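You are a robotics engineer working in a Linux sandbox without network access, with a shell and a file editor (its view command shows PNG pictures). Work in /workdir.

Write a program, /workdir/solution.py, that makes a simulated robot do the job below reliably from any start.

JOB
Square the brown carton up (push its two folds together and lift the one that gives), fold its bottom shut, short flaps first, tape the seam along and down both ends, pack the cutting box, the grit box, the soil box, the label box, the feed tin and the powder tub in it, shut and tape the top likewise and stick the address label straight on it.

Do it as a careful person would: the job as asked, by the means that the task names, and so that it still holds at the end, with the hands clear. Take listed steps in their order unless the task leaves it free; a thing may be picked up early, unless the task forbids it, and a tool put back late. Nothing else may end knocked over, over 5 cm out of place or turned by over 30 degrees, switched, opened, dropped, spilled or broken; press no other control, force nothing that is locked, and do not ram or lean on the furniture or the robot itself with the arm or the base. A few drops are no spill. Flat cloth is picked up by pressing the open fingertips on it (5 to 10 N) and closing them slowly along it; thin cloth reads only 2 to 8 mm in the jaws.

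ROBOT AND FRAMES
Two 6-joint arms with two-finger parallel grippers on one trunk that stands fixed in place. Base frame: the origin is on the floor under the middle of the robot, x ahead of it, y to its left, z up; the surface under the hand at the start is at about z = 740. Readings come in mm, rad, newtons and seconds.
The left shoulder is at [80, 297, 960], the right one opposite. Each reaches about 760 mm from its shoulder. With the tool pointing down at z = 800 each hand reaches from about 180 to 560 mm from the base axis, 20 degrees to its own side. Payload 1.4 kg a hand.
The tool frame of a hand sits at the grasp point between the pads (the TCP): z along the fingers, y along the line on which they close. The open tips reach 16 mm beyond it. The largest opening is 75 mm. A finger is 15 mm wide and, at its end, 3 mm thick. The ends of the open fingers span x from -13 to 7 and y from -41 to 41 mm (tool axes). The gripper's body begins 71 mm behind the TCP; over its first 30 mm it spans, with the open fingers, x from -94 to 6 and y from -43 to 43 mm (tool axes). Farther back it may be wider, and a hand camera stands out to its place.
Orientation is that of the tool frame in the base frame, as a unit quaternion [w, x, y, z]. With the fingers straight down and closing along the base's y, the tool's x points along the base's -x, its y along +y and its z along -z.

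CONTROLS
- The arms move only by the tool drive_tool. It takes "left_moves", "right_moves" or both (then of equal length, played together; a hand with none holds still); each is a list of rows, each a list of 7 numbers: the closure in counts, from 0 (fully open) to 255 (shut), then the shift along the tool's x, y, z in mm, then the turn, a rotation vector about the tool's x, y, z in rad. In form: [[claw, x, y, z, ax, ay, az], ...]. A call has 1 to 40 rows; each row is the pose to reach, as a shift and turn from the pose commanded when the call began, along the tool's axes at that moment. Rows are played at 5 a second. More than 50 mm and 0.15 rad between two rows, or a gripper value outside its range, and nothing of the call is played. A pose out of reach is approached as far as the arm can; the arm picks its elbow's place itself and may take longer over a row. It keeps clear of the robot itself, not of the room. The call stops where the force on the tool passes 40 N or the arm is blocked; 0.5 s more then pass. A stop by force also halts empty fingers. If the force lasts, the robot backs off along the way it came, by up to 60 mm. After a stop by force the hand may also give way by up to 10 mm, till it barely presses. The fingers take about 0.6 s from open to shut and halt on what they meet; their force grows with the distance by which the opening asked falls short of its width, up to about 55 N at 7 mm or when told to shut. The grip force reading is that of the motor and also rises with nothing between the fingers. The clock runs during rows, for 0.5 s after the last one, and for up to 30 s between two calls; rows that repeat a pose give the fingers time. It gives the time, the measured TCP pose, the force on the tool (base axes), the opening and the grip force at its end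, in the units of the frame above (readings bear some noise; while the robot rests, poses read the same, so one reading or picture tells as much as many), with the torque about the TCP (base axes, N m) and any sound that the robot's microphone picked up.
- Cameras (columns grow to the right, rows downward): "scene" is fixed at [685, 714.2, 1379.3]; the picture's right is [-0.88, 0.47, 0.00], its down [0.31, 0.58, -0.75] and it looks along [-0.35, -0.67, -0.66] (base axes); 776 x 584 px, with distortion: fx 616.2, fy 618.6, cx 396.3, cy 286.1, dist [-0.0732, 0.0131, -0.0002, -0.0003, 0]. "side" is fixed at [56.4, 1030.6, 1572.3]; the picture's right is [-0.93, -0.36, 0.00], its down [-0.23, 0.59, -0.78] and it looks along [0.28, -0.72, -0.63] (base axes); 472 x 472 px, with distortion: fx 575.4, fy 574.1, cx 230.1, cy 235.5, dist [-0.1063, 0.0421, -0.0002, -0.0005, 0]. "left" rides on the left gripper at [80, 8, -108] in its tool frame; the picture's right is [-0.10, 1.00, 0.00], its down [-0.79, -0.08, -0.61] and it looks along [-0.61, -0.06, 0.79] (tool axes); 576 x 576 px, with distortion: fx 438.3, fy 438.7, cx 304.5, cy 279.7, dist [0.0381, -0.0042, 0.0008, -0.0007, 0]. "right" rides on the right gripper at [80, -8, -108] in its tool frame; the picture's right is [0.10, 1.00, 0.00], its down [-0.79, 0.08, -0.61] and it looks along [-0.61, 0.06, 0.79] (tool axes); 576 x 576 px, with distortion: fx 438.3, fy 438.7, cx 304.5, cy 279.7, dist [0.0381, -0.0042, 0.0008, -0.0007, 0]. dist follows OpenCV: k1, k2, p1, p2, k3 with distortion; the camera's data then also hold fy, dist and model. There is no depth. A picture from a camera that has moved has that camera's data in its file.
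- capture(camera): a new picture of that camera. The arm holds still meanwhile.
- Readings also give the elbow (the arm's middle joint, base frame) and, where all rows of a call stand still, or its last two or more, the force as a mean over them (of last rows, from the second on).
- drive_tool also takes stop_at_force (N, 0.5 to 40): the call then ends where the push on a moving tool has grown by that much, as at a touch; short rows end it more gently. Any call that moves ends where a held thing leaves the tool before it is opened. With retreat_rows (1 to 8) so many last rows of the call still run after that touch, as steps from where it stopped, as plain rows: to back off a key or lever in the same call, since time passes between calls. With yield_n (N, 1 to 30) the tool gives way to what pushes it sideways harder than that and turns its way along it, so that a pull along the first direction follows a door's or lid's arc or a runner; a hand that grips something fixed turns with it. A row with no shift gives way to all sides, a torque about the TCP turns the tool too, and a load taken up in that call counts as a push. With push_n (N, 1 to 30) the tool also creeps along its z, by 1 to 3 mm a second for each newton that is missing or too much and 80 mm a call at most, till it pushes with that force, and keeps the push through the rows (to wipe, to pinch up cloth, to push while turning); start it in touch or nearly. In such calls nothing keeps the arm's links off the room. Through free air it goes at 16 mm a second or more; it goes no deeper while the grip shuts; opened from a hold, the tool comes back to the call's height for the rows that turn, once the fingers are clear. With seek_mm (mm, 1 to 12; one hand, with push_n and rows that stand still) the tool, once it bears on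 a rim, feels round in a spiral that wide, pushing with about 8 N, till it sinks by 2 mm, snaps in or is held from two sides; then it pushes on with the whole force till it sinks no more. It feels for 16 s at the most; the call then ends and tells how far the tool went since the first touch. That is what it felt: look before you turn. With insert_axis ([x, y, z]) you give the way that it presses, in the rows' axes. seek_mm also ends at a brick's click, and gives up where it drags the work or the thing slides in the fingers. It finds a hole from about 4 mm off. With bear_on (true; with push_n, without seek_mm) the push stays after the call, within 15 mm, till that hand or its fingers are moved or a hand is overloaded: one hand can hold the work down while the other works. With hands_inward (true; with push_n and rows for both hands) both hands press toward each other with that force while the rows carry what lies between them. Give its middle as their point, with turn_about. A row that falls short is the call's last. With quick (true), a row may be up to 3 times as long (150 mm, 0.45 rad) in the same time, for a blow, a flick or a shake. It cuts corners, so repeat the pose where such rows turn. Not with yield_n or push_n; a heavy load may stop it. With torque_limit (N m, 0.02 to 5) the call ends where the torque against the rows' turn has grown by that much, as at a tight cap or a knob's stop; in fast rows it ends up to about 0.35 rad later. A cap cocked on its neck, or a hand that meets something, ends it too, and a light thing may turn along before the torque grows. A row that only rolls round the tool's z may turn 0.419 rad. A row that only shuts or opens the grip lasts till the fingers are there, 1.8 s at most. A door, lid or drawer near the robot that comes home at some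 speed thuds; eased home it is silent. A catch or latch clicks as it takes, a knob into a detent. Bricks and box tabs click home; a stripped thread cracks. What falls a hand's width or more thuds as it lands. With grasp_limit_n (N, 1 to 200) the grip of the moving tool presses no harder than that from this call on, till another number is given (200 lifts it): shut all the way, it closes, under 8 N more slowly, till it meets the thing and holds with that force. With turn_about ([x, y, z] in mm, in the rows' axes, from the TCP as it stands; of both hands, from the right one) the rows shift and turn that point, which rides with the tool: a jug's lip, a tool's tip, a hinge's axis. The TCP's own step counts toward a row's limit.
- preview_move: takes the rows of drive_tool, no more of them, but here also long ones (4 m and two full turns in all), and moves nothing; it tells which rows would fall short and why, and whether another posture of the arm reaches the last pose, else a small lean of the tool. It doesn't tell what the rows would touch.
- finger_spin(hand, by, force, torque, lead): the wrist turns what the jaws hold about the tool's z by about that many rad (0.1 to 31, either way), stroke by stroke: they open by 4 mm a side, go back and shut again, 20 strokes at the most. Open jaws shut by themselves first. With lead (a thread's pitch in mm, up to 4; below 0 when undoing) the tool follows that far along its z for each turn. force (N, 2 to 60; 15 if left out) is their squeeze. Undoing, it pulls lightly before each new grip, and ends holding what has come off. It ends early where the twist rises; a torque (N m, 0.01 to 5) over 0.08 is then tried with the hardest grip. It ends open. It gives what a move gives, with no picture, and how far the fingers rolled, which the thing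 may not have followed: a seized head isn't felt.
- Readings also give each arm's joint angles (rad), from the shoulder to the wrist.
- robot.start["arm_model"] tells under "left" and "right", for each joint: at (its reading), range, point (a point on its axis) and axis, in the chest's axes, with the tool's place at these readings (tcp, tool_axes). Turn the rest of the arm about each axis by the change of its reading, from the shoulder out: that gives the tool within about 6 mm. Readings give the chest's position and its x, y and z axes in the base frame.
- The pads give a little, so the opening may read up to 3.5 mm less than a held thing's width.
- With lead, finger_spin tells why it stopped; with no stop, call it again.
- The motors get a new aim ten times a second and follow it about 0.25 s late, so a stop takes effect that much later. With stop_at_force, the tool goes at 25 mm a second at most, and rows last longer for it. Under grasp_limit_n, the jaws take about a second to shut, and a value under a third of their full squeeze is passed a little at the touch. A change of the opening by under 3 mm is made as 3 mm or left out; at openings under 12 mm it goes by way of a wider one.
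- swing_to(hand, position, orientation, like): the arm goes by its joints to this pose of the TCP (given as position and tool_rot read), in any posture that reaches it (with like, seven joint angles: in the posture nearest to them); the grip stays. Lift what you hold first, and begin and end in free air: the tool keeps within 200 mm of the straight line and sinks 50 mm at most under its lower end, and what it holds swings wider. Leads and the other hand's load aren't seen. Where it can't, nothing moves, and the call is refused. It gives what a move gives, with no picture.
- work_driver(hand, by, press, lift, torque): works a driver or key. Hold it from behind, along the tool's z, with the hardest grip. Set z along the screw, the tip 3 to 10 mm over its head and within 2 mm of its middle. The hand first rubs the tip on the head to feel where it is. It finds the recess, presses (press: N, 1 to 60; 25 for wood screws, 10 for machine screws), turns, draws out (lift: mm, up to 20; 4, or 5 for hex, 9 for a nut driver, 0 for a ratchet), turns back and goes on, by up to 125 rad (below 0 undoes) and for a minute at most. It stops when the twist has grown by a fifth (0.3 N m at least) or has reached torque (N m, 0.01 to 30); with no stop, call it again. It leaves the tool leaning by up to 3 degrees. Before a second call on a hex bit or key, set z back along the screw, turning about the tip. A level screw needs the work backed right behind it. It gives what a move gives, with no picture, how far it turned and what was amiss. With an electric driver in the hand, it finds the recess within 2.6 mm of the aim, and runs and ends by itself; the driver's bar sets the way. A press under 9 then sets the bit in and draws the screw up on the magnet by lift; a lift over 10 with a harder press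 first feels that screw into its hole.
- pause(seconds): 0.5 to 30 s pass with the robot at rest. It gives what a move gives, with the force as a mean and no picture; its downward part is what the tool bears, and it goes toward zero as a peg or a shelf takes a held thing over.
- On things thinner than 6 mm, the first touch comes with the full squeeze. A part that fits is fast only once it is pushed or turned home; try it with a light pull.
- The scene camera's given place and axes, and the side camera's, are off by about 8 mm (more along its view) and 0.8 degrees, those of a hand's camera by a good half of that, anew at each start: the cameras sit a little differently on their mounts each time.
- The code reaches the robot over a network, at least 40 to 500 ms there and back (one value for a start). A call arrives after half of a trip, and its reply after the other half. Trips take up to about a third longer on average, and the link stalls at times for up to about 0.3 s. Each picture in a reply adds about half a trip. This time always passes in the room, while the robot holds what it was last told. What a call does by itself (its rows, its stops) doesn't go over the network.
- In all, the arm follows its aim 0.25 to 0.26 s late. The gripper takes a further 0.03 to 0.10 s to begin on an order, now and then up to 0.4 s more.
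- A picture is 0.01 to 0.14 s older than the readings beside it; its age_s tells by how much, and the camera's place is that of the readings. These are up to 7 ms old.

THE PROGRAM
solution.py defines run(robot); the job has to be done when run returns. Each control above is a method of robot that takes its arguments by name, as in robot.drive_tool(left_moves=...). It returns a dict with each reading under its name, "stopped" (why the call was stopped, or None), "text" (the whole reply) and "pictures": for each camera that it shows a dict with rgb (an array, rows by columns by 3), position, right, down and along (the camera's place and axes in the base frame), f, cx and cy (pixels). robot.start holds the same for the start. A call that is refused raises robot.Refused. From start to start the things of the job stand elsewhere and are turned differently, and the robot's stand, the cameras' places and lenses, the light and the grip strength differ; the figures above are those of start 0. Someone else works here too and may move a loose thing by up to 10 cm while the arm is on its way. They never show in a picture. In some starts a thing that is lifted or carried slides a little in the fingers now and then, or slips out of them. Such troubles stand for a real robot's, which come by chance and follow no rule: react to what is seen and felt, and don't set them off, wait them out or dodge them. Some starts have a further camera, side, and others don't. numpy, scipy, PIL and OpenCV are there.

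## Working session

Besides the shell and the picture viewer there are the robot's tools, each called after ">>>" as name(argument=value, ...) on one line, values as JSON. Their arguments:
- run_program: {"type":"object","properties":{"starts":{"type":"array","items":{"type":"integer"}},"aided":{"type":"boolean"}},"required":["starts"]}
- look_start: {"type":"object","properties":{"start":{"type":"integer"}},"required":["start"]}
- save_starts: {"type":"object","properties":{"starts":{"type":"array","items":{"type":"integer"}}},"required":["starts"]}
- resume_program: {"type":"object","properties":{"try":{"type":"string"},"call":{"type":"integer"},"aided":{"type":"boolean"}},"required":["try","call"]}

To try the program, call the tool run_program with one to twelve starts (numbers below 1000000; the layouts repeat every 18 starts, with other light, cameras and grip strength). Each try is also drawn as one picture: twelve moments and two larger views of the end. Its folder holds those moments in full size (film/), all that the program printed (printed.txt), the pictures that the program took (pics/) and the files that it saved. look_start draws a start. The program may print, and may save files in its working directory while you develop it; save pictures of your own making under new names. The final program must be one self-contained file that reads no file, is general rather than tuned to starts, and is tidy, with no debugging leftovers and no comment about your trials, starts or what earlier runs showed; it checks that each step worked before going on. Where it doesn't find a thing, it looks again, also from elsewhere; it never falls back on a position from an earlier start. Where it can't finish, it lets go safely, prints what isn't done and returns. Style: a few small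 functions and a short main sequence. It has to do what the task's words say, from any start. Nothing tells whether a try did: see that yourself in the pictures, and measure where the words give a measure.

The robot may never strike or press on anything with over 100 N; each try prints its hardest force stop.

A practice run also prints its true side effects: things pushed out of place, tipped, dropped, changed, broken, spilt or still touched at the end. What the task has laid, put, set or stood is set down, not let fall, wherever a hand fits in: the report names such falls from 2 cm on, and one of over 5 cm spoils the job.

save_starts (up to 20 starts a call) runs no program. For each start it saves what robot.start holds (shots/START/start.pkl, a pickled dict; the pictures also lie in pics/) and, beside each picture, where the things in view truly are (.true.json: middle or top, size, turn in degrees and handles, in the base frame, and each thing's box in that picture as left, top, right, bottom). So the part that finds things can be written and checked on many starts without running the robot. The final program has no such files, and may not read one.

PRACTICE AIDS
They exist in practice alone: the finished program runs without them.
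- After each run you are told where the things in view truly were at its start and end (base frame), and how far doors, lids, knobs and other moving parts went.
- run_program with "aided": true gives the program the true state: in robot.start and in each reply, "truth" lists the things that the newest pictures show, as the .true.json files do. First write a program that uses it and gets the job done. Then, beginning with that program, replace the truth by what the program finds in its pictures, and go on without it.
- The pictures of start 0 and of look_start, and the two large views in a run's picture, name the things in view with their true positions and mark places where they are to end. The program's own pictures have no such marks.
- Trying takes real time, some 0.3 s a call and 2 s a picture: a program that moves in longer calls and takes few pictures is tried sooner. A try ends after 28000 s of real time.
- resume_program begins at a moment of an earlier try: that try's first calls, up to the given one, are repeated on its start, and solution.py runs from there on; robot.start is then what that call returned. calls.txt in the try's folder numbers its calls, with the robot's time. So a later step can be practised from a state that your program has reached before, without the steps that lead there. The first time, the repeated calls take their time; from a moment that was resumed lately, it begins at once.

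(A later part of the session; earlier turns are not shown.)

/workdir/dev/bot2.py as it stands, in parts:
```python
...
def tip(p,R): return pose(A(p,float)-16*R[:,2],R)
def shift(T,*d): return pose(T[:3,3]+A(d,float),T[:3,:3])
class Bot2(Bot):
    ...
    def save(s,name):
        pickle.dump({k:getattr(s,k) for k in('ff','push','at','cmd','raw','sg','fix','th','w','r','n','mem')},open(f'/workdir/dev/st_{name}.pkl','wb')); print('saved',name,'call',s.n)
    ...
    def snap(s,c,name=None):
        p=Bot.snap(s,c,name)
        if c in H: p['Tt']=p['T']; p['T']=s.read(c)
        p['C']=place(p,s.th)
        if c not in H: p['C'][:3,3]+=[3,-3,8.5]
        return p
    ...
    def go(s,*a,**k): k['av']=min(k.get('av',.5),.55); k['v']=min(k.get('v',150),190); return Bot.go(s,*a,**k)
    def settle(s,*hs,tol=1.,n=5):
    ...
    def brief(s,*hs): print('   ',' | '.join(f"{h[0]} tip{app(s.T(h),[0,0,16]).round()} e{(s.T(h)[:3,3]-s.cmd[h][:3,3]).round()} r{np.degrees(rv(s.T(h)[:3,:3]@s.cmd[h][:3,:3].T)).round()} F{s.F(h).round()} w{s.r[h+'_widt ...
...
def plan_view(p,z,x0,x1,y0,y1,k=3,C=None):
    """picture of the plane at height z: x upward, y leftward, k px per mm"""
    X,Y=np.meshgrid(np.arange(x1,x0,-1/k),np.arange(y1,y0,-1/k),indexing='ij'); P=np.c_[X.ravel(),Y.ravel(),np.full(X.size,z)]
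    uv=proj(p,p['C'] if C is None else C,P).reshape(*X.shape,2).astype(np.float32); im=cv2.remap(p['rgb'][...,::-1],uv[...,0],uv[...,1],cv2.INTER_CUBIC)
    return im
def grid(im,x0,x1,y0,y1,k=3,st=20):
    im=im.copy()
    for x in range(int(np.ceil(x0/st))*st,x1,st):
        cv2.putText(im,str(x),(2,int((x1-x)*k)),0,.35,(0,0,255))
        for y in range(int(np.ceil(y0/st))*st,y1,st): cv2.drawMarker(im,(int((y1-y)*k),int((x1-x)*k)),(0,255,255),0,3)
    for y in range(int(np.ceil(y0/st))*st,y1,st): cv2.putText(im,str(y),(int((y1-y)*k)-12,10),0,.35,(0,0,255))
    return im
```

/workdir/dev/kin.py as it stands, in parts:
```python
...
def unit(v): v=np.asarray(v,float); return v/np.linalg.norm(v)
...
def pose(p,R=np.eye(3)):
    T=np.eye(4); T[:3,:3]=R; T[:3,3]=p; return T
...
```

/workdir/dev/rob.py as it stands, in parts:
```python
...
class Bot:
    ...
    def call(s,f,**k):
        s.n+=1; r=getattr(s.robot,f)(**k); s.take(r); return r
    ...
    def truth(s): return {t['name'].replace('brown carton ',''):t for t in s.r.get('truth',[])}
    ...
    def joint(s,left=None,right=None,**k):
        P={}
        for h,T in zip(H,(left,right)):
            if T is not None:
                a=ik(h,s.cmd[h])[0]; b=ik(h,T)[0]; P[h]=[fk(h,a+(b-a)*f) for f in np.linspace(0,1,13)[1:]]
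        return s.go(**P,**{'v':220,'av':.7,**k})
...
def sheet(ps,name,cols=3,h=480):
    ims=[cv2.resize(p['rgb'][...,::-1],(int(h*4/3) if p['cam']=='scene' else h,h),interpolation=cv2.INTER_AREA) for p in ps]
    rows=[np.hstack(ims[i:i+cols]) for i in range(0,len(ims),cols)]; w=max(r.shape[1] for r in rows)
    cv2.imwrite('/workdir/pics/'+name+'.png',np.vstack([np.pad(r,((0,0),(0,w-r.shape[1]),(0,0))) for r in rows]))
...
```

View /workdir/pics/a.png

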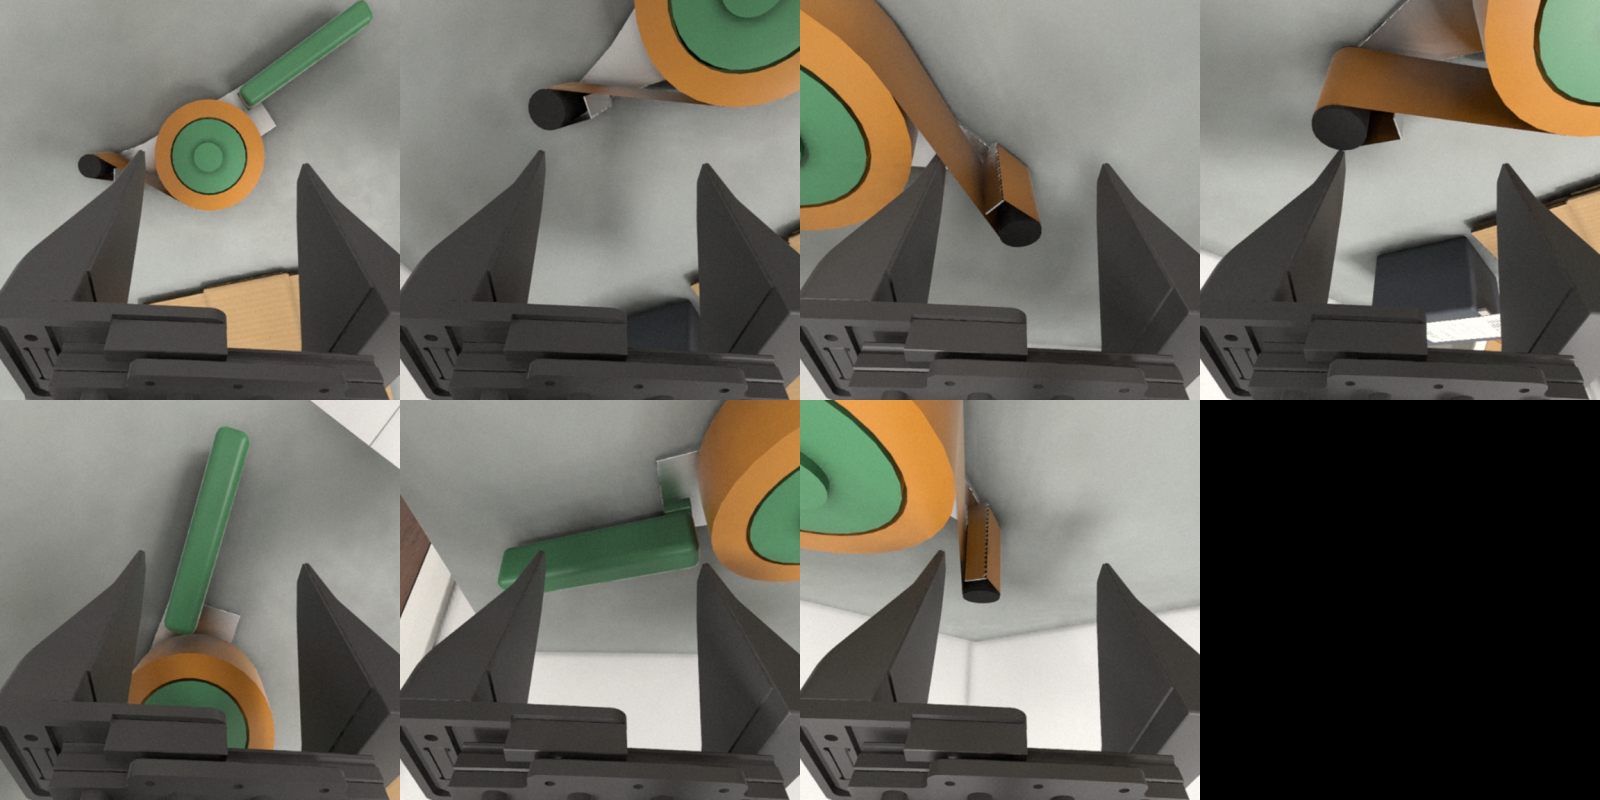

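```bash
cd /workdir/dev; python3 - <<'E'
from bot2 import *
L=pickle.load(open('gun.pkl','rb'))
a=(230,570,-550,-360); k=2.4
ims=[grid(plan_view(L[0],795,*a,k),*a,k),grid(plan_view(L[4],785,*a,k),*a,k)]
a=(440,570,-470,-360); k=3.1
c=[grid(plan_view(L[i],z,*a,k),*a,k,10) for i,z in((1,795),(3,795),(2,795),(1,742))]
r=np.vstack([np.hstack(c[:2]),np.hstack(c[2:])]); r=np.pad(r,((0,ims[0].shape[0]-r.shape[0]),(0,0),(0,0)))
cv2.imwrite('/workdir/pics/a.png',np.hstack(ims+[r]))
E
```

```text
(no output)
```

View /workdir/pics/a.png

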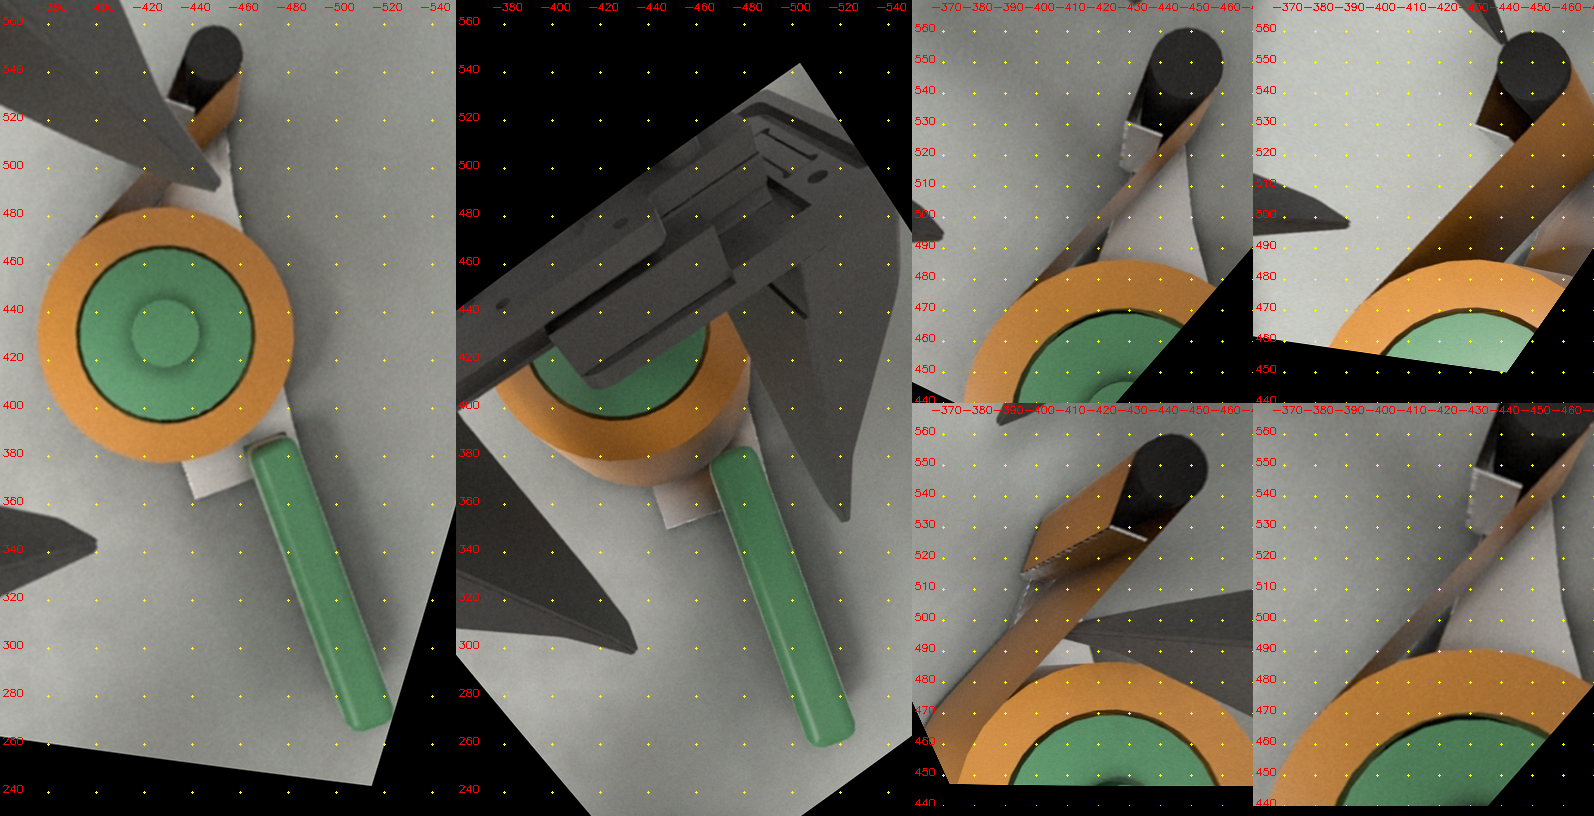

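```bash
cd /workdir/dev; cat >> bot2.py <<'E'
X_,Y_,Z=np.eye(3)
def gun_pose(t): R=Rz(t['yaw']); return pose(A(t['centre'])+R@[141.5,-50.5,0],R)
GRIP=pose([-185,33,-2],aim([0,0,-1],[1,0,0]))
def gun_at(p,s,beta):
    s=unit(s); c,n=np.cos(np.radians(beta)),np.sin(np.radians(beta)); u=-c*s-n*Z; v=-n*s+c*Z
    return pose(p,np.column_stack([u,v,np.cross(u,v)]))
E
cat > exp.py <<'E'
from bot2 import *
def run(robot):
    b=Bot2(robot); h='right'
    G=gun_pose(dict(centre=[395,-446,769],yaw=19)); T=G@GRIP; print(np.degrees(ik(h,T)[0]))
    b.joint(right=shift(T,0,0,90),wr=55); b.go(right=shift(T,0,0,40)); b.settle(h,tol=2); b.go(right=T,v=60); b.snap(h); b.go(wr=0,hold=3); b.brief(h); print(b.r['right_grasp_force'])
    b.go(right=shift(T,0,0,60),v=50,hold=3); b.brief(h); b.snap(h); print(b.truth().get('green tape gun'),b.r.get('right_mean force'),b.r['right_ft_torque'])
    b.go(right=shift(T,0,0,200),v=100,hold=3); b.brief(h); b.snap(h); print(b.truth().get('green tape gun'),b.r.get('right_mean force'),b.r['right_ft_torque'])
    T=gun_at([420,-230,830],Y_,80)@GRIP; print(np.degrees(ik(h,T)[0]))
    b.joint(right=T,av=.4); b.go(right=T,hold=3); b.brief(h); b.snap(h); print(b.truth().get('green tape gun'),b.r.get('right_mean force'),b.r['right_ft_torque'])
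    b.snap('scene'); b.snap('side'); b.save('g')
    sheet(b.log,'a',3,450)
E
rm -f log.txt
```

```text
(no output)
```

>>> run_program(starts=[0], aided=true)

```text
start 0: the program ran to its end; ended at 9 s after 5 calls; force stops 0; side effects: none; picture: runs/024_start0/film.png
truly, at the start (base frame, mm): brown carton middle [429.0, 21.0, 742.0], turned -90.0 degrees; cutting box middle [272.0, 385.0, 760.0], turned 95.0 degrees; brown carton inside top [384.0, 21.0, 828.0], turned -90.0 degrees; grit box middle [316.0, 240.0, 759.0], turned 174.0 degrees; soil box middle [412.0, 363.0, 760.0], turned -18.0 degrees; label box middle [443.0, 209.0, 752.0], turned 26.0 degrees; feed tin middle [526.0, 367.0, 759.0], turned 14.0 degrees; powder tub middle [561.0, 184.0, 760.0], turned 93.0 degrees; address label middle [611.0, -191.0, 815.0], turned -98.0 degrees; brown carton front bottom flap middle [335.0, 22.0, 742.0], turned to 0.0 degrees (shut 90.0, open 0.0); brown carton left bottom flap middle [339.0, 57.0, 749.0], turned to 0.0 degrees (shut 90.0, open 0.0); brown carton back bottom flap middle [334.0, -148.0, 752.0], turned to 0.0 degrees (shut 90.0, open 0.0); brown carton left wall middle [429.0, 56.0, 749.0], turned to 2.0 degrees (shut 90.0, open 0.0); brown carton back wall middle [428.0, -149.0, 752.0], turned to 178.0 degrees (shut 90.0, open 0.0); brown carton left top flap middle [519.0, 56.0, 749.0], turned to 0.0 degrees (shut 90.0, open 0.0); brown carton front top flap middle [523.0, 21.0, 742.0], turned to 0.0 degrees (shut 90.0, open 0.0)
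truly, at the end (base frame, mm): brown carton middle [429.0, 21.0, 742.0], turned -90.0 degrees; cutting box middle [272.0, 385.0, 760.0], turned 95.0 degrees; brown carton inside top [384.0, 21.0, 828.0], turned -90.0 degrees; grit box middle [316.0, 240.0, 759.0], turned 174.0 degrees; soil box middle [412.0, 363.0, 760.0], turned -18.0 degrees; label box middle [443.0, 209.0, 752.0], turned 26.0 degrees; feed tin middle [526.0, 367.0, 759.0], turned 14.0 degrees; powder tub middle [561.0, 184.0, 760.0], turned 93.0 degrees; address label middle [611.0, -191.0, 815.0], turned -98.0 degrees; green tape gun middle [395.0, -446.0, 769.0], turned 19.0 degrees; brown carton left bottom flap middle [339.0, 57.0, 749.0], turned to 0.0 degrees (shut 90.0, open 0.0); brown carton back bottom flap middle [334.0, -148.0, 752.0], turned to 0.0 degrees (shut 90.0, open 0.0); brown carton back wall middle [428.0, -149.0, 752.0], turned to 178.0 degrees (shut 90.0, open 0.0); brown carton left wall middle [429.0, 56.0, 749.0], turned to 2.0 degrees (shut 90.0, open 0.0); brown carton front bottom flap middle [335.0, 22.0, 742.0], turned to 0.0 degrees (shut 90.0, open 0.0); brown carton back top flap middle [522.0, -149.0, 752.0], turned to 0.0 degrees (shut 90.0, open 0.0)
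truly, parts that move: brown carton front bottom flap turns from 90 (shut) to 0 (open) degrees: 0 at the start, 0 to 0 on the way, 0 at the end; brown carton left bottom flap turns from 90 (shut) to 0 (open) degrees: 0 at the start, 0 to 0 on the way, 0 at the end; brown carton back bottom flap turns from 90 (shut) to 0 (open) degrees: 0 at the start, 0 to 0 on the way, 0 at the end; brown carton left wall turns from 90 (shut) to 0 (open) degrees: 2 at the start, 2 to 2 on the way, 2 at the end; brown carton back wall turns from 90 (shut) to 0 (open) degrees: 178 at the start, 178 to 178 on the way, 178 at the end; brown carton left top flap turns from 90 (shut) to 0 (open) degrees: 0 at the start, 0 to 0 on the way, 0 at the end; brown carton front top flap turns from 90 (shut) to 0 (open) degrees: 0 at the start, 0 to 0 on the way, 0 at the end; brown carton back top flap turns from 90 (shut) to 0 (open) degrees: 0 at the start, 0 to 0 on the way, 0 at the end
```

```bash
cd /workdir/dev; cat log.txt; rm log.txt
```

```text
[-36.5  29.  121.5  29.5   0.  124.5]
REACH right [ 381.6 -437.9  865. ] [-29.5  17.1 111.7  51.   -0.1 118.2] -0.0
  > ['right hand out of reach, approached as far as the arm can: row 25 (row 25: joint 6 at its end (1 is at the shoulder); short by 15.0 mm and 0.087 rad)']
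REACH right [ 359.6 -476.7  807. ] [-36.5  22.9 119.   38.1   0.  124.5] -0.11
Traceback (most recent call last):
  File "solution.py", line 6, in run
    import exp; exp.run(robot)
                ~~~~~~~^^^^^^^
  File "/workdir/dev/exp.py", line 5, in run
    b.joint(right=shift(T,0,0,90),wr=55); b.go(right=shift(T,0,0,40)); b.settle(h,tol=2); b.go(right=T,v=60); b.snap(h); b.go(wr=0,hold=3); b.brief(h); print(b.r['right_grasp_force'])
                                                                       ~~~~~~~~^^^^^^^^^
  File "/workdir/dev/bot2.py", line 60, in settle
    s.play(rows)
    ~~~~~~^^^^^^
  File "/workdir/dev/bot2.py", line 42, in play
    r=s.call('drive_tool',**mv,**k)
  File "/workdir/dev/rob.py", line 17, in call
    s.n+=1; r=getattr(s.robot,f)(**k); s.take(r); return r
              ~~~~~~~~~~~~~~~~~~^^^^^
Refused: row 1 steps farther than a row can; nothing moved
```

View /workdir/pics/a.png

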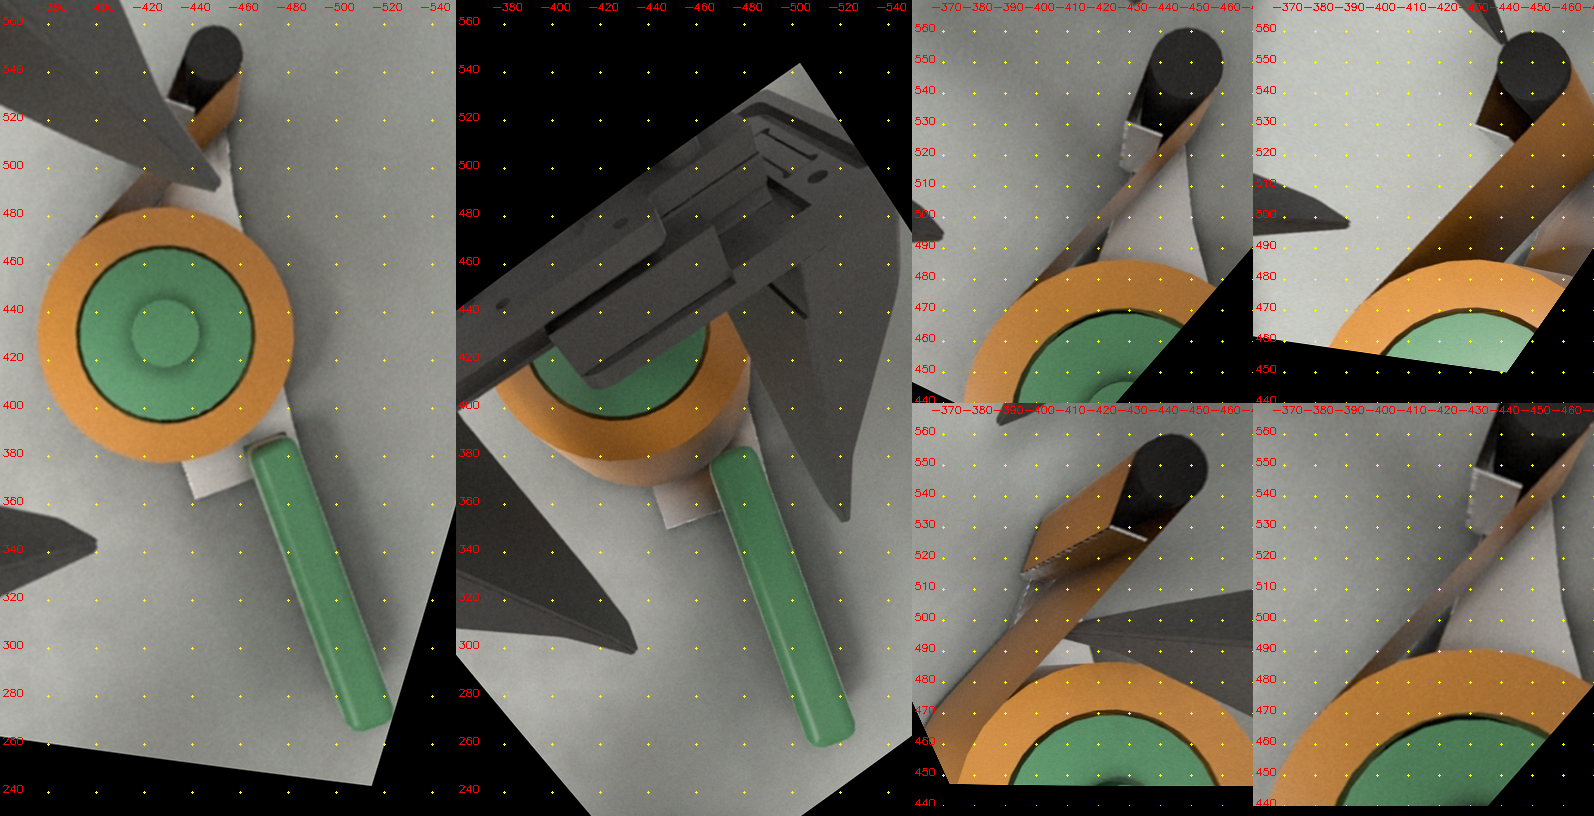

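```bash
cd /workdir; python3 - <<'E'
import json,glob,numpy as np,pickle
for s in range(18):
    T={}
    for f in glob.glob(f'shots/{s}/pics/*.true.json'):
        for t in json.load(open(f))['things']: T[t['name']]=t
    st=pickle.load(open(f'shots/{s}/start.pkl','rb'))
    f=lambda n:(str([int(x) for x in T[n]['centre'][:2]]+[int(T[n]['yaw'])]) if n in T else '-').ljust(19)
    print(str(s).ljust(3),*[f(n) for n in('brown carton','green tape gun','address label','leaflet')],np.round(st['pictures']['scene']['position']),'side' in st['pictures'])
E
```

```text
0   [429, 21, -90]      -                   [611, -191, -98]    -                   [ 685.  714. 1379.] True
1   [340, 21, -86]      -                   [698, -201, -100]   -                   [ 594. -621. 1433.] True
2   [325, -85, -90]     -                   [550, -310, -90]    -                   [ 442. -686. 1467.] True
3   [363, -22, -83]     -                   [650, -217, -112]   -                   [  52.  725. 1353.] True
4   [427, -56, -83]     -                   [814, -263, -83]    -                   [ 227. -630. 1477.] True
5   [450, -51, -115]    -                   [745, -257, -80]    -                   [ 105. -574. 1457.] True
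6   [325, 15, -90]      -                   [550, -210, -90]    -                   [  66.  822. 1355.] True
7   [433, 44, -104]     -                   [625, -250, -87]    -                   [ 700.  537. 1604.] True
8   [486, -33, -108]    -                   [658, -227, -101]   -                   [ 378.  740. 1483.] True
9   [426, 5, -95]       -                   [736, -245, -95]    -                   [ 278. -515. 1612.] True
10  [451, -159, -103]   -                   [654, -393, -88]    -                   [ 187.  492. 1662.] True
11  [325, -35, -90]     -                   [550, -260, -90]    -                   [ 244. -667. 1450.] True
12  [425, -35, -90]     -                   [650, -260, -90]    -                   [ 240. -541. 1521.] True
13  [525, -135, -90]    -                   [750, -360, -90]    -                   [ 667. -738. 1475.] True
14  [450, -80, -115]    -                   [646, -308, -84]    -                   [ 215. -590. 1609.] True
15  [325, -85, -90]     -                   [550, -310, -90]    -                   [ 508.  654. 1469.] True
16  [407, -55, -95]     [459, -461, 10]     [650, -260, -90]    -                   [  70.  902. 1688.] True
17  [415, 95, -90]      -                   [667, -128, -83]    -                   [  68.  828. 1326.] True
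```

```bash
cd /workdir; python3 - <<'E'
import cv2,numpy as np
ims=[cv2.resize(cv2.imread(f'shots/{s}/pics/000_scene.png'),(388,292),interpolation=cv2.INTER_AREA) for s in range(18)]
for i,m in enumerate(ims): cv2.putText(m,str(i),(5,20),0,.7,(0,0,255),2)
ims+=[ims[0]*0]*2
cv2.imwrite('pics/a.png',np.vstack([np.hstack(ims[i:i+5]) for i in range(0,20,5)]))
E
```

```text
(no output)
```

View /workdir/pics/a.png

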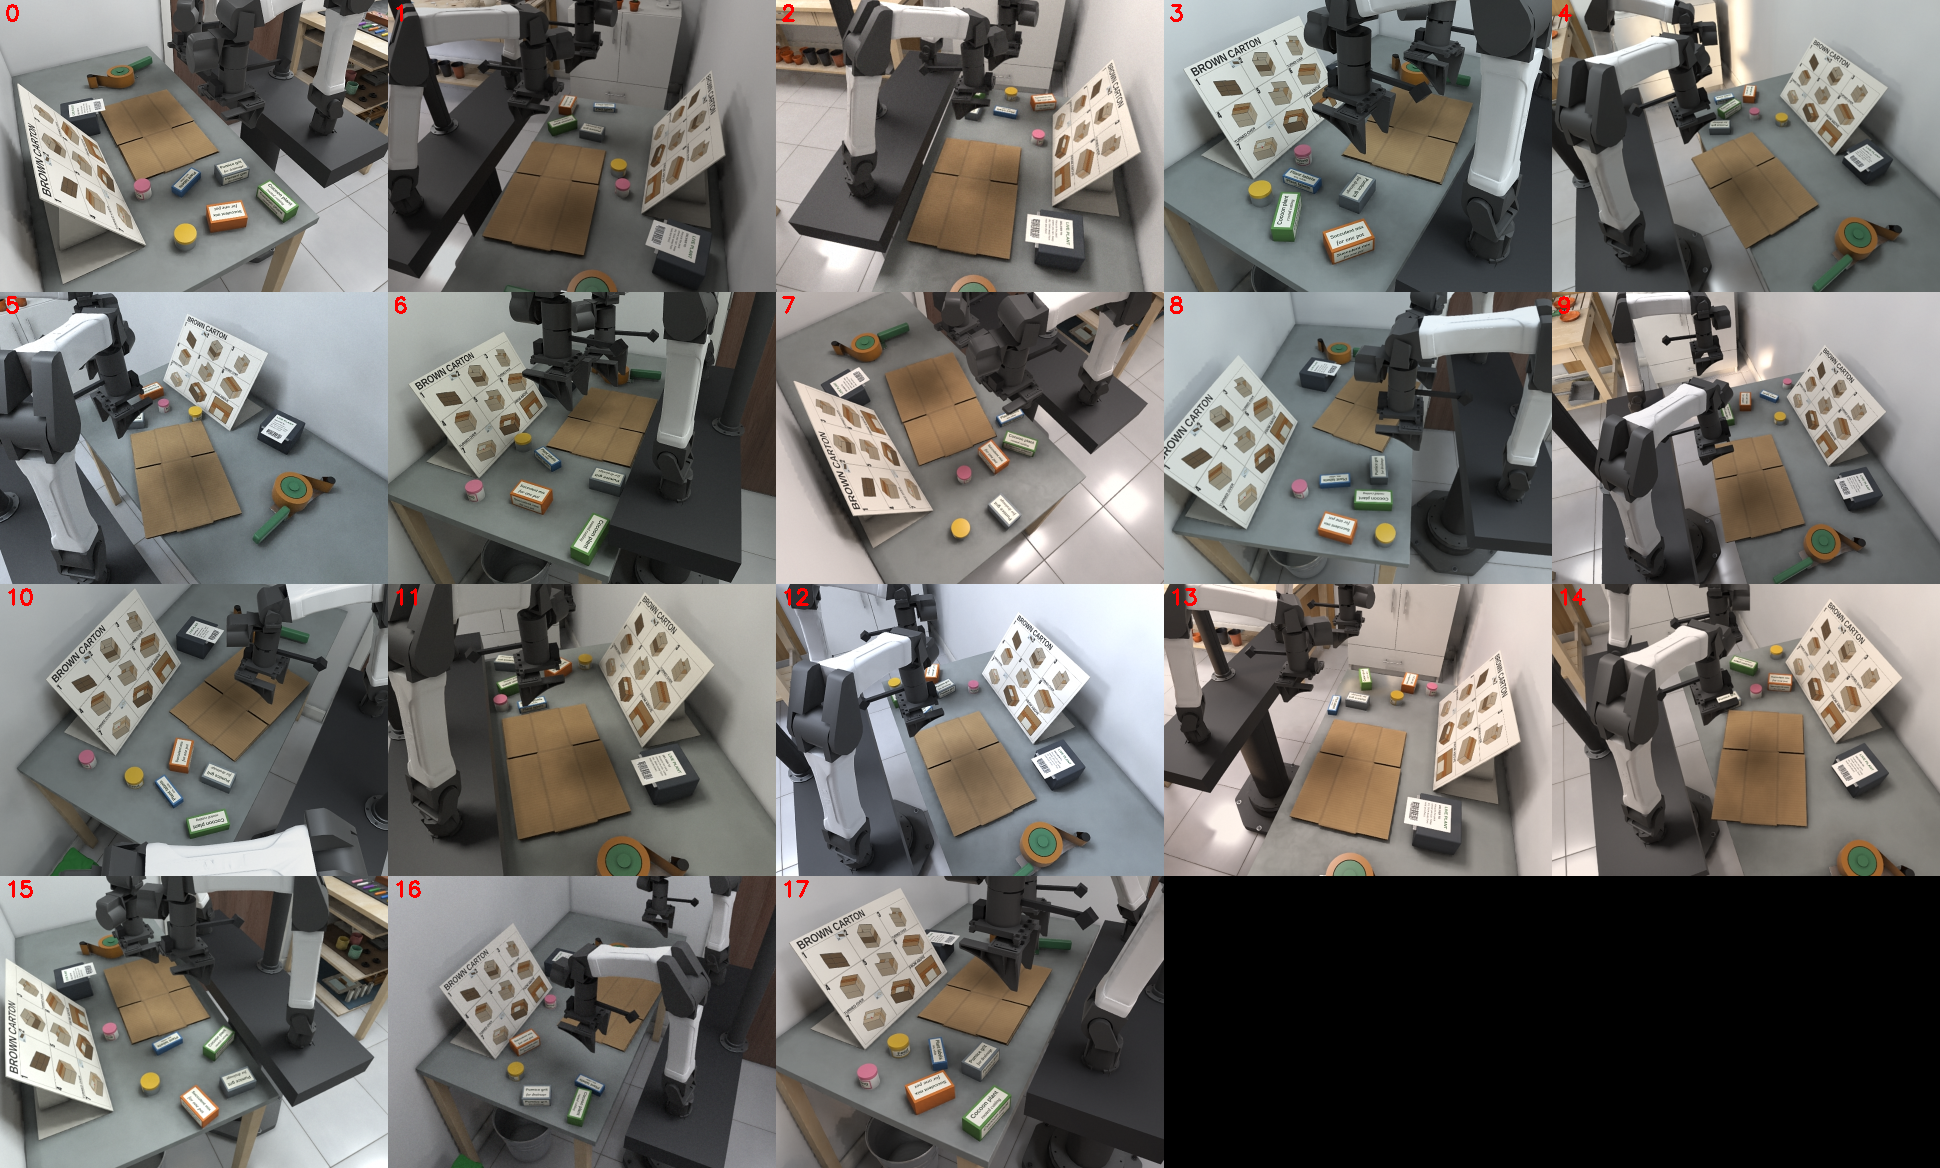

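```bash
cd /workdir/dev; cat > exp.py <<'E'
from bot2 import *
def run(robot):
    b=Bot2(robot); h='right'
    G=gun_pose(dict(centre=[395,-446,769],yaw=19)); T=G@GRIP@pose([0,0,0],Rz(-14)); print(np.degrees(ik(h,T)[0]))
    def gun(): print('   ',b.truth().get('green tape gun'),b.r.get('right_mean force'),b.r['right_ft_torque'])
    b.joint(right=shift(T,0,0,90),wr=60); b.go(right=shift(T,0,0,40)); b.settle(h,tol=2); b.go(right=T,v=60); b.snap(h); b.go(wr=0,hold=3); b.brief(h); print(b.r['right_grasp_force']); gun()
    b.push={h:3*Z}; b.at[h]=A([80,-25,0.])
    b.go(right=shift(T,0,0,60),v=50,hold=3); b.brief(h); b.snap(h); gun()
    b.go(right=shift(T,0,0,200),v=100,hold=3); b.brief(h); b.snap(h); gun()
    T=gun_at([420,-230,830],Y_,80)@GRIP; print(np.degrees(ik(h,T)[0]))
    b.joint(right=T,av=.4); b.go(right=T,hold=3); b.brief(h); b.snap(h); gun()
    b.snap('scene'); gun(); b.snap('side'); b.save('g')
    sheet(b.log,'a',3,450)
E
rm -f log.txt
```

```text
(no output)
```

>>> run_program(starts=[0], aided=true)

```text
start 0: the program ran to its end; ended at 27 s after 16 calls; force stops 0; side effects: pk gun is still touched; picture: runs/025_start0/film.png
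truly, at the start (base frame, mm): brown carton middle [429.0, 21.0, 742.0], turned -90.0 degrees; cutting box middle [272.0, 385.0, 760.0], turned 95.0 degrees; brown carton inside top [384.0, 21.0, 828.0], turned -90.0 degrees; grit box middle [316.0, 240.0, 759.0], turned 174.0 degrees; soil box middle [412.0, 363.0, 760.0], turned -18.0 degrees; label box middle [443.0, 209.0, 752.0], turned 26.0 degrees; feed tin middle [526.0, 367.0, 759.0], turned 14.0 degrees; powder tub middle [561.0, 184.0, 760.0], turned 93.0 degrees; address label middle [611.0, -191.0, 815.0], turned -98.0 degrees; brown carton front bottom flap middle [335.0, 22.0, 742.0], turned to 0.0 degrees (shut 90.0, open 0.0); brown carton left bottom flap middle [339.0, 57.0, 749.0], turned to 0.0 degrees (shut 90.0, open 0.0); brown carton back bottom flap middle [334.0, -148.0, 752.0], turned to 0.0 degrees (shut 90.0, open 0.0); brown carton left wall middle [429.0, 56.0, 749.0], turned to 2.0 degrees (shut 90.0, open 0.0); brown carton back wall middle [428.0, -149.0, 752.0], turned to 178.0 degrees (shut 90.0, open 0.0); brown carton left top flap middle [519.0, 56.0, 749.0], turned to 0.0 degrees (shut 90.0, open 0.0); brown carton front top flap middle [523.0, 21.0, 742.0], turned to 0.0 degrees (shut 90.0, open 0.0)
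truly, at the end (base frame, mm): brown carton middle [429.0, 21.0, 742.0], turned -90.0 degrees; cutting box middle [272.0, 385.0, 760.0], turned 95.0 degrees; brown carton inside top [384.0, 21.0, 828.0], turned -90.0 degrees; grit box middle [316.0, 240.0, 759.0], turned 174.0 degrees; soil box middle [412.0, 363.0, 760.0], turned -18.0 degrees; label box middle [443.0, 209.0, 752.0], turned 26.0 degrees; feed tin middle [526.0, 367.0, 759.0], turned 14.0 degrees; powder tub middle [561.0, 184.0, 760.0], turned 93.0 degrees; address label middle [611.0, -191.0, 815.0], turned -98.0 degrees; green tape gun middle [408.0, -255.0, 968.0], turned -83.0 degrees; brown carton back wall middle [428.0, -149.0, 752.0], turned to 178.0 degrees (shut 90.0, open 0.0); brown carton back bottom flap middle [334.0, -148.0, 752.0], turned to 0.0 degrees (shut 90.0, open 0.0); brown carton left bottom flap middle [339.0, 57.0, 749.0], turned to 0.0 degrees (shut 90.0, open 0.0); brown carton back top flap middle [522.0, -149.0, 752.0], turned to 0.0 degrees (shut 90.0, open 0.0); brown carton left wall middle [429.0, 56.0, 749.0], turned to 2.0 degrees (shut 90.0, open 0.0); brown carton front bottom flap middle [335.0, 22.0, 742.0], turned to 0.0 degrees (shut 90.0, open 0.0)
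truly, parts that move: brown carton front bottom flap turns from 90 (shut) to 0 (open) degrees: 0 at the start, 0 to 0 on the way, 0 at the end; brown carton left bottom flap turns from 90 (shut) to 0 (open) degrees: 0 at the start, 0 to 0 on the way, 0 at the end; brown carton back bottom flap turns from 90 (shut) to 0 (open) degrees: 0 at the start, 0 to 0 on the way, 0 at the end; brown carton left wall turns from 90 (shut) to 0 (open) degrees: 2 at the start, 2 to 2 on the way, 2 at the end; brown carton back wall turns from 90 (shut) to 0 (open) degrees: 178 at the start, 178 to 178 on the way, 178 at the end; brown carton left top flap turns from 90 (shut) to 0 (open) degrees: 0 at the start, 0 to 0 on the way, 0 at the end; brown carton front top flap turns from 90 (shut) to 0 (open) degrees: 0 at the start, 0 to 0 on the way, 0 at the end; brown carton back top flap turns from 90 (shut) to 0 (open) degrees: 0 at the start, 0 to 0 on the way, 0 at the end
```

```bash
cd /workdir/dev; cat log.txt; rm log.txt
```

```text
[-37.4  30.5 118.8  30.7   0.  109.6]
    r tip[ 361. -477.  751.] e[ 1. -1.  0.] r[ 0. -1. -1.] F[-2. -1.  3.] w22
54.9
    {'name': 'green tape gun', 'centre': [384.0, -434.0, 769.0], 'size': [307.0, 125.0, 58.0], 'yaw': 33.0, 'tilt': 1, 'foot_top_z': [740.0, 799.0], 'handles': [[315.0, -500.0, 769.0]]} [-0.72, -0.48, 2.73] [0.13, 0.01, 0.06]
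    r tip[ 356. -478.  809.] e[-4. -1. -2.] r[-0.  1. -1.] F[ 0. -1. -5.] w22
    {'name': 'green tape gun', 'centre': [378.0, -434.0, 825.0], 'size': [307.0, 125.0, 58.0], 'yaw': 33.0, 'tilt': 2, 'foot_top_z': [791.0, 858.0], 'handles': [[309.0, -499.0, 827.0]]} [-0.72, -0.48, 2.73] [-0.25, 0.24, 0.03]
    r tip[ 357. -478.  946.] e[-2. -1. -5.] r[-0.  1. -1.] F[ 0.  1. -6.] w22
    {'name': 'green tape gun', 'centre': [376.0, -434.0, 962.0], 'size': [307.0, 125.0, 58.0], 'yaw': 33.0, 'tilt': 2, 'foot_top_z': [929.0, 996.0], 'handles': [[306.0, -499.0, 965.0]]} [-0.3, 0.81, -5.77] [-0.27, 0.22, -0.01]
[ 21.5 -19.5 159.1 -49.6 -21.5 -10. ]
    r tip[ 435. -232. 1011.] e[-3. -1. -7.] r[-1.  2. -0.] F[ 2. -0. -4.] w22
    {'name': 'green tape gun', 'centre': [408.0, -255.0, 968.0], 'size': [307.0, 125.0, 58.0], 'yaw': -83.0, 'tilt': 92, 'foot_top_z': [805.0, 1132.0], 'handles': [[406.0, -220.0, 1057.0]]} [2.09, 0.07, -4.4] [0.16, 0.02, 0.02]
    {'name': 'green tape gun', 'centre': [408.0, -255.0, 968.0], 'size': [307.0, 125.0, 58.0], 'yaw': -83.0, 'tilt': 92, 'foot_top_z': [805.0, 1132.0], 'handles': [[406.0, -220.0, 1057.0]]} [2.09, 0.07, -4.4] [0.16, 0.02, 0.02]
saved g call 16
```

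View /workdir/pics/a.png

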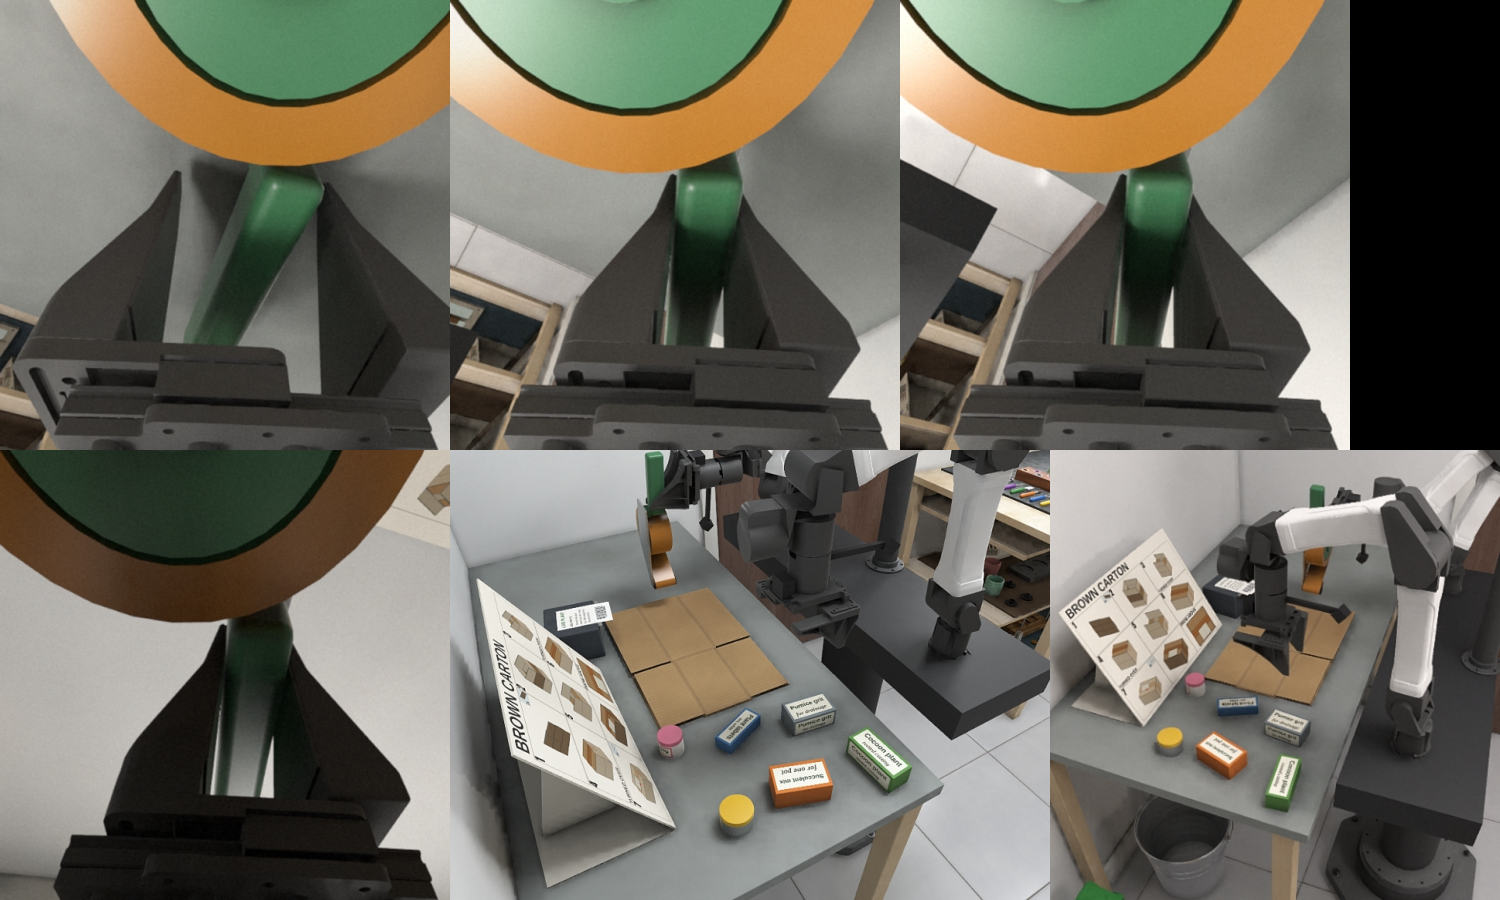

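```bash
cd /workdir/dev; cat > exp.py <<'E'
from bot2 import *
def run(robot):
    b=Bot2(robot,state='g'); h='right'
    def gun(tag):
        b.call('pause',seconds=.6); print(tag,app(b.T(h)@inv(GRIP),[0,0,0]),'F',A(b.r['right_mean force']),np.round(b.r['right_ft_torque'],2),'L',A(b.r['left_mean force']),b.truth().get('brown carton',{}).get('centre'))
    RL=Rx(-30)@Rz(90)@DOWN; b.joint(left=tip([429,110,800],Rx(-10)@Rz(90)@DOWN),wl=0); b.push['left']=-8*Z; b.go(left=tip([429,110,748],Rx(-10)@Rz(90)@DOWN),v=50)
    P=inv(GRIP)[:3,3]; b.at[h]=P; b.push[h]=4*Z
    def to(y,z,F=0,be=80,**k): b.push[h]=(4-F)*Z; b.go(right=gun_at([425,y,z],Y_,be)@GRIP,**{'v':40,**k})
    to(-230,790); b.snap('scene'); gun('air'); to(-200,790); gun('air+');to(-230,790); gun('air-')
    to(-230,765); gun('touch'); to(-230,765,5,hold=3); gun('press')
    for y in (-220,-200,-170,-130): to(y,765,5); gun(y)
    b.snap('scene'); b.snap('side')
    to(-130,765,0,hold=2); gun('light')
    for y,z in ((-110,785),(-90,795),(-60,800),(-60,850),(-60,900)): to(y,z,0); gun(y)
    b.snap('scene'); b.snap('side'); b.save('h')
    for p in b.log: p['rgb']=cv2.resize(p['rgb'],None,fx=2,fy=2)
    cv2.imwrite('/workdir/pics/a.png',np.hstack([p['rgb'][100:700,300:900,::-1] if p['cam']=='scene' else p['rgb'][:600,300:700,::-1] for p in b.log[1:]]))
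E
rm -f log.txt
```

```text
(no output)
```

>>> resume_program(try="025_start0", call=16, aided=true)

```text
start 0: the program ran to its end; ended at 73 s after 37 calls; force stops 0; side effects: pk carton left is still touched; pk gun is still touched; picture: runs/026_start0/film.png
truly, at the start (base frame, mm): brown carton middle [429.0, 21.0, 742.0], turned -90.0 degrees; cutting box middle [272.0, 385.0, 760.0], turned 95.0 degrees; brown carton inside top [384.0, 21.0, 828.0], turned -90.0 degrees; grit box middle [316.0, 240.0, 759.0], turned 174.0 degrees; soil box middle [412.0, 363.0, 760.0], turned -18.0 degrees; label box middle [443.0, 209.0, 752.0], turned 26.0 degrees; feed tin middle [526.0, 367.0, 759.0], turned 14.0 degrees; powder tub middle [561.0, 184.0, 760.0], turned 93.0 degrees; address label middle [611.0, -191.0, 815.0], turned -98.0 degrees; brown carton front bottom flap middle [335.0, 22.0, 742.0], turned to 0.0 degrees (shut 90.0, open 0.0); brown carton left bottom flap middle [339.0, 57.0, 749.0], turned to 0.0 degrees (shut 90.0, open 0.0); brown carton back bottom flap middle [334.0, -148.0, 752.0], turned to 0.0 degrees (shut 90.0, open 0.0); brown carton left wall middle [429.0, 56.0, 749.0], turned to 2.0 degrees (shut 90.0, open 0.0); brown carton back wall middle [428.0, -149.0, 752.0], turned to 178.0 degrees (shut 90.0, open 0.0); brown carton left top flap middle [519.0, 56.0, 749.0], turned to 0.0 degrees (shut 90.0, open 0.0); brown carton front top flap middle [523.0, 21.0, 742.0], turned to 0.0 degrees (shut 90.0, open 0.0)
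truly, at the end (base frame, mm): brown carton middle [429.0, 21.0, 742.0], turned -90.0 degrees; cutting box middle [272.0, 385.0, 760.0], turned 95.0 degrees; brown carton inside top [385.0, 21.0, 828.0], turned -90.0 degrees; grit box middle [316.0, 240.0, 759.0], turned 174.0 degrees; soil box middle [412.0, 363.0, 760.0], turned -18.0 degrees; label box middle [443.0, 209.0, 752.0], turned 26.0 degrees; feed tin middle [526.0, 367.0, 759.0], turned 14.0 degrees; powder tub middle [561.0, 184.0, 760.0], turned 93.0 degrees; address label middle [611.0, -191.0, 815.0], turned -98.0 degrees; brown carton left wall middle [430.0, 56.0, 748.0], turned to 2.0 degrees (shut 90.0, open 0.0); green tape gun middle [417.0, -83.0, 1045.0], turned -71.0 degrees; brown carton left bottom flap middle [340.0, 56.0, 748.0], turned to 0.0 degrees (shut 90.0, open 0.0); brown carton left top flap middle [520.0, 55.0, 748.0], turned to 0.0 degrees (shut 90.0, open 0.0); brown carton front bottom flap middle [336.0, 21.0, 742.0], turned to 0.1 degrees (shut 90.0, open 0.0); brown carton front top flap middle [523.0, 20.0, 742.0], turned to 0.0 degrees (shut 90.0, open 0.0); brown carton back wall middle [428.0, -149.0, 752.0], turned to 178.0 degrees (shut 90.0, open 0.0)
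truly, parts that move: brown carton front bottom flap turns from 90 (shut) to 0 (open) degrees: 0 at the start, 0 to 0.1 on the way, 0.1 at the end; brown carton left bottom flap turns from 90 (shut) to 0 (open) degrees: 0 at the start, 0 to 0 on the way, 0 at the end; brown carton back bottom flap turns from 90 (shut) to 0 (open) degrees: 0 at the start, 0 to 0 on the way, 0 at the end; brown carton left wall turns from 90 (shut) to 0 (open) degrees: 2 at the start, 2 to 2 on the way, 2 at the end; brown carton back wall turns from 90 (shut) to 0 (open) degrees: 178 at the start, 178 to 178 on the way, 178 at the end; brown carton left top flap turns from 90 (shut) to 0 (open) degrees: 0 at the start, 0 to 0 on the way, 0 at the end; brown carton front top flap turns from 90 (shut) to 0 (open) degrees: 0 at the start, 0 to 0 on the way, 0 at the end; brown carton back top flap turns from 90 (shut) to 0 (open) degrees: 0 at the start, 0 to 0 on the way, 0 at the end
```

```bash
cd /workdir/dev; cat log.txt; rm log.txt
```

```text
air [ 423.3 -229.8  788.4] F [-0.3  0.7 -1.8] [ 0.1  0.1 -0.1] L [-2.3  2.1 13.5] [429.0, 21.0, 742.0]
air+ [ 423.9 -198.6  788.6] F [-1.5 -1.7 -3.5] [0.2 0.  0. ] L [-2.5  2.  13.6] [429.0, 21.0, 742.0]
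air- [ 423.5 -228.4  790.3] F [ 1.7  1.6 -5.6] [ 0.1 -0.  -0.1] L [-2.4  2.1 13.4] [429.0, 21.0, 742.0]
touch [ 427.3 -229.   768.4] F [-0.1  0.6 -0.3] [ 0.1  0.1 -0.1] L [-2.3  2.1 13.4] [429.0, 21.0, 742.0]
press [ 426.1 -228.1  767.5] F [1.5 0.4 1.5] [0.1 0.  0. ] L [-2.3  2.1 13.2] [429.0, 21.0, 742.0]
-220 [ 426.1 -221.4  767.6] F [-1.5 -1.9  2.3] [0.1 0.  0. ] L [-2.3  2.4 13.6] [429.0, 21.0, 742.0]
-200 [ 427.9 -200.7  767.7] F [-0.8 -1.5  1.8] [0.  0.1 0.1] L [-2.3  2.2 13.8] [429.0, 21.0, 742.0]
-170 [ 428.6 -172.6  767.7] F [-1.2 -2.   2.9] [0.1 0.  0. ] L [-2.5  2.5 14. ] [429.0, 21.0, 742.0]
-130 [ 428.5 -131.9  767.7] F [-1.  -2.1  2.3] [ 0.1 -0.   0.1] L [-2.4  2.2 13.8] [429.0, 21.0, 742.0]
light [ 426.1 -128.   768.5] F [-1.3 -1.6 -2.6] [ 0.1 -0.  -0. ] L [-2.1  2.5 14.1] [429.0, 21.0, 742.0]
-110 [ 425.7 -108.3  785.8] F [-0.3 -0.8 -5.8] [ 0.2 -0.   0. ] L [-2.3  2.3 14.1] [429.0, 21.0, 742.0]
-90 [425.4 -88.5 796.6] F [-0.3 -1.2 -4.7] [0.1 0.  0.1] L [-2.5  2.5 13.7] [429.0, 21.0, 742.0]
-60 [424.9 -58.  801.8] F [-1.4 -2.2 -3.6] [ 0.2 -0.  -0. ] L [-2.2  2.  13.8] [429.0, 21.0, 742.0]
-60 [425.8 -57.3 850.4] F [ 0.5 -0.3 -5.9] [ 0.1 -0.   0. ] L [-2.5  2.1 13.8] [429.0, 21.0, 742.0]
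-60 [426.6 -58.2 900.6] F [ 0.6 -0.3 -6. ] [ 0.2 -0.  -0. ] L [-2.3  2.4 13.8] [429.0, 21.0, 742.0]
saved h call 53
```

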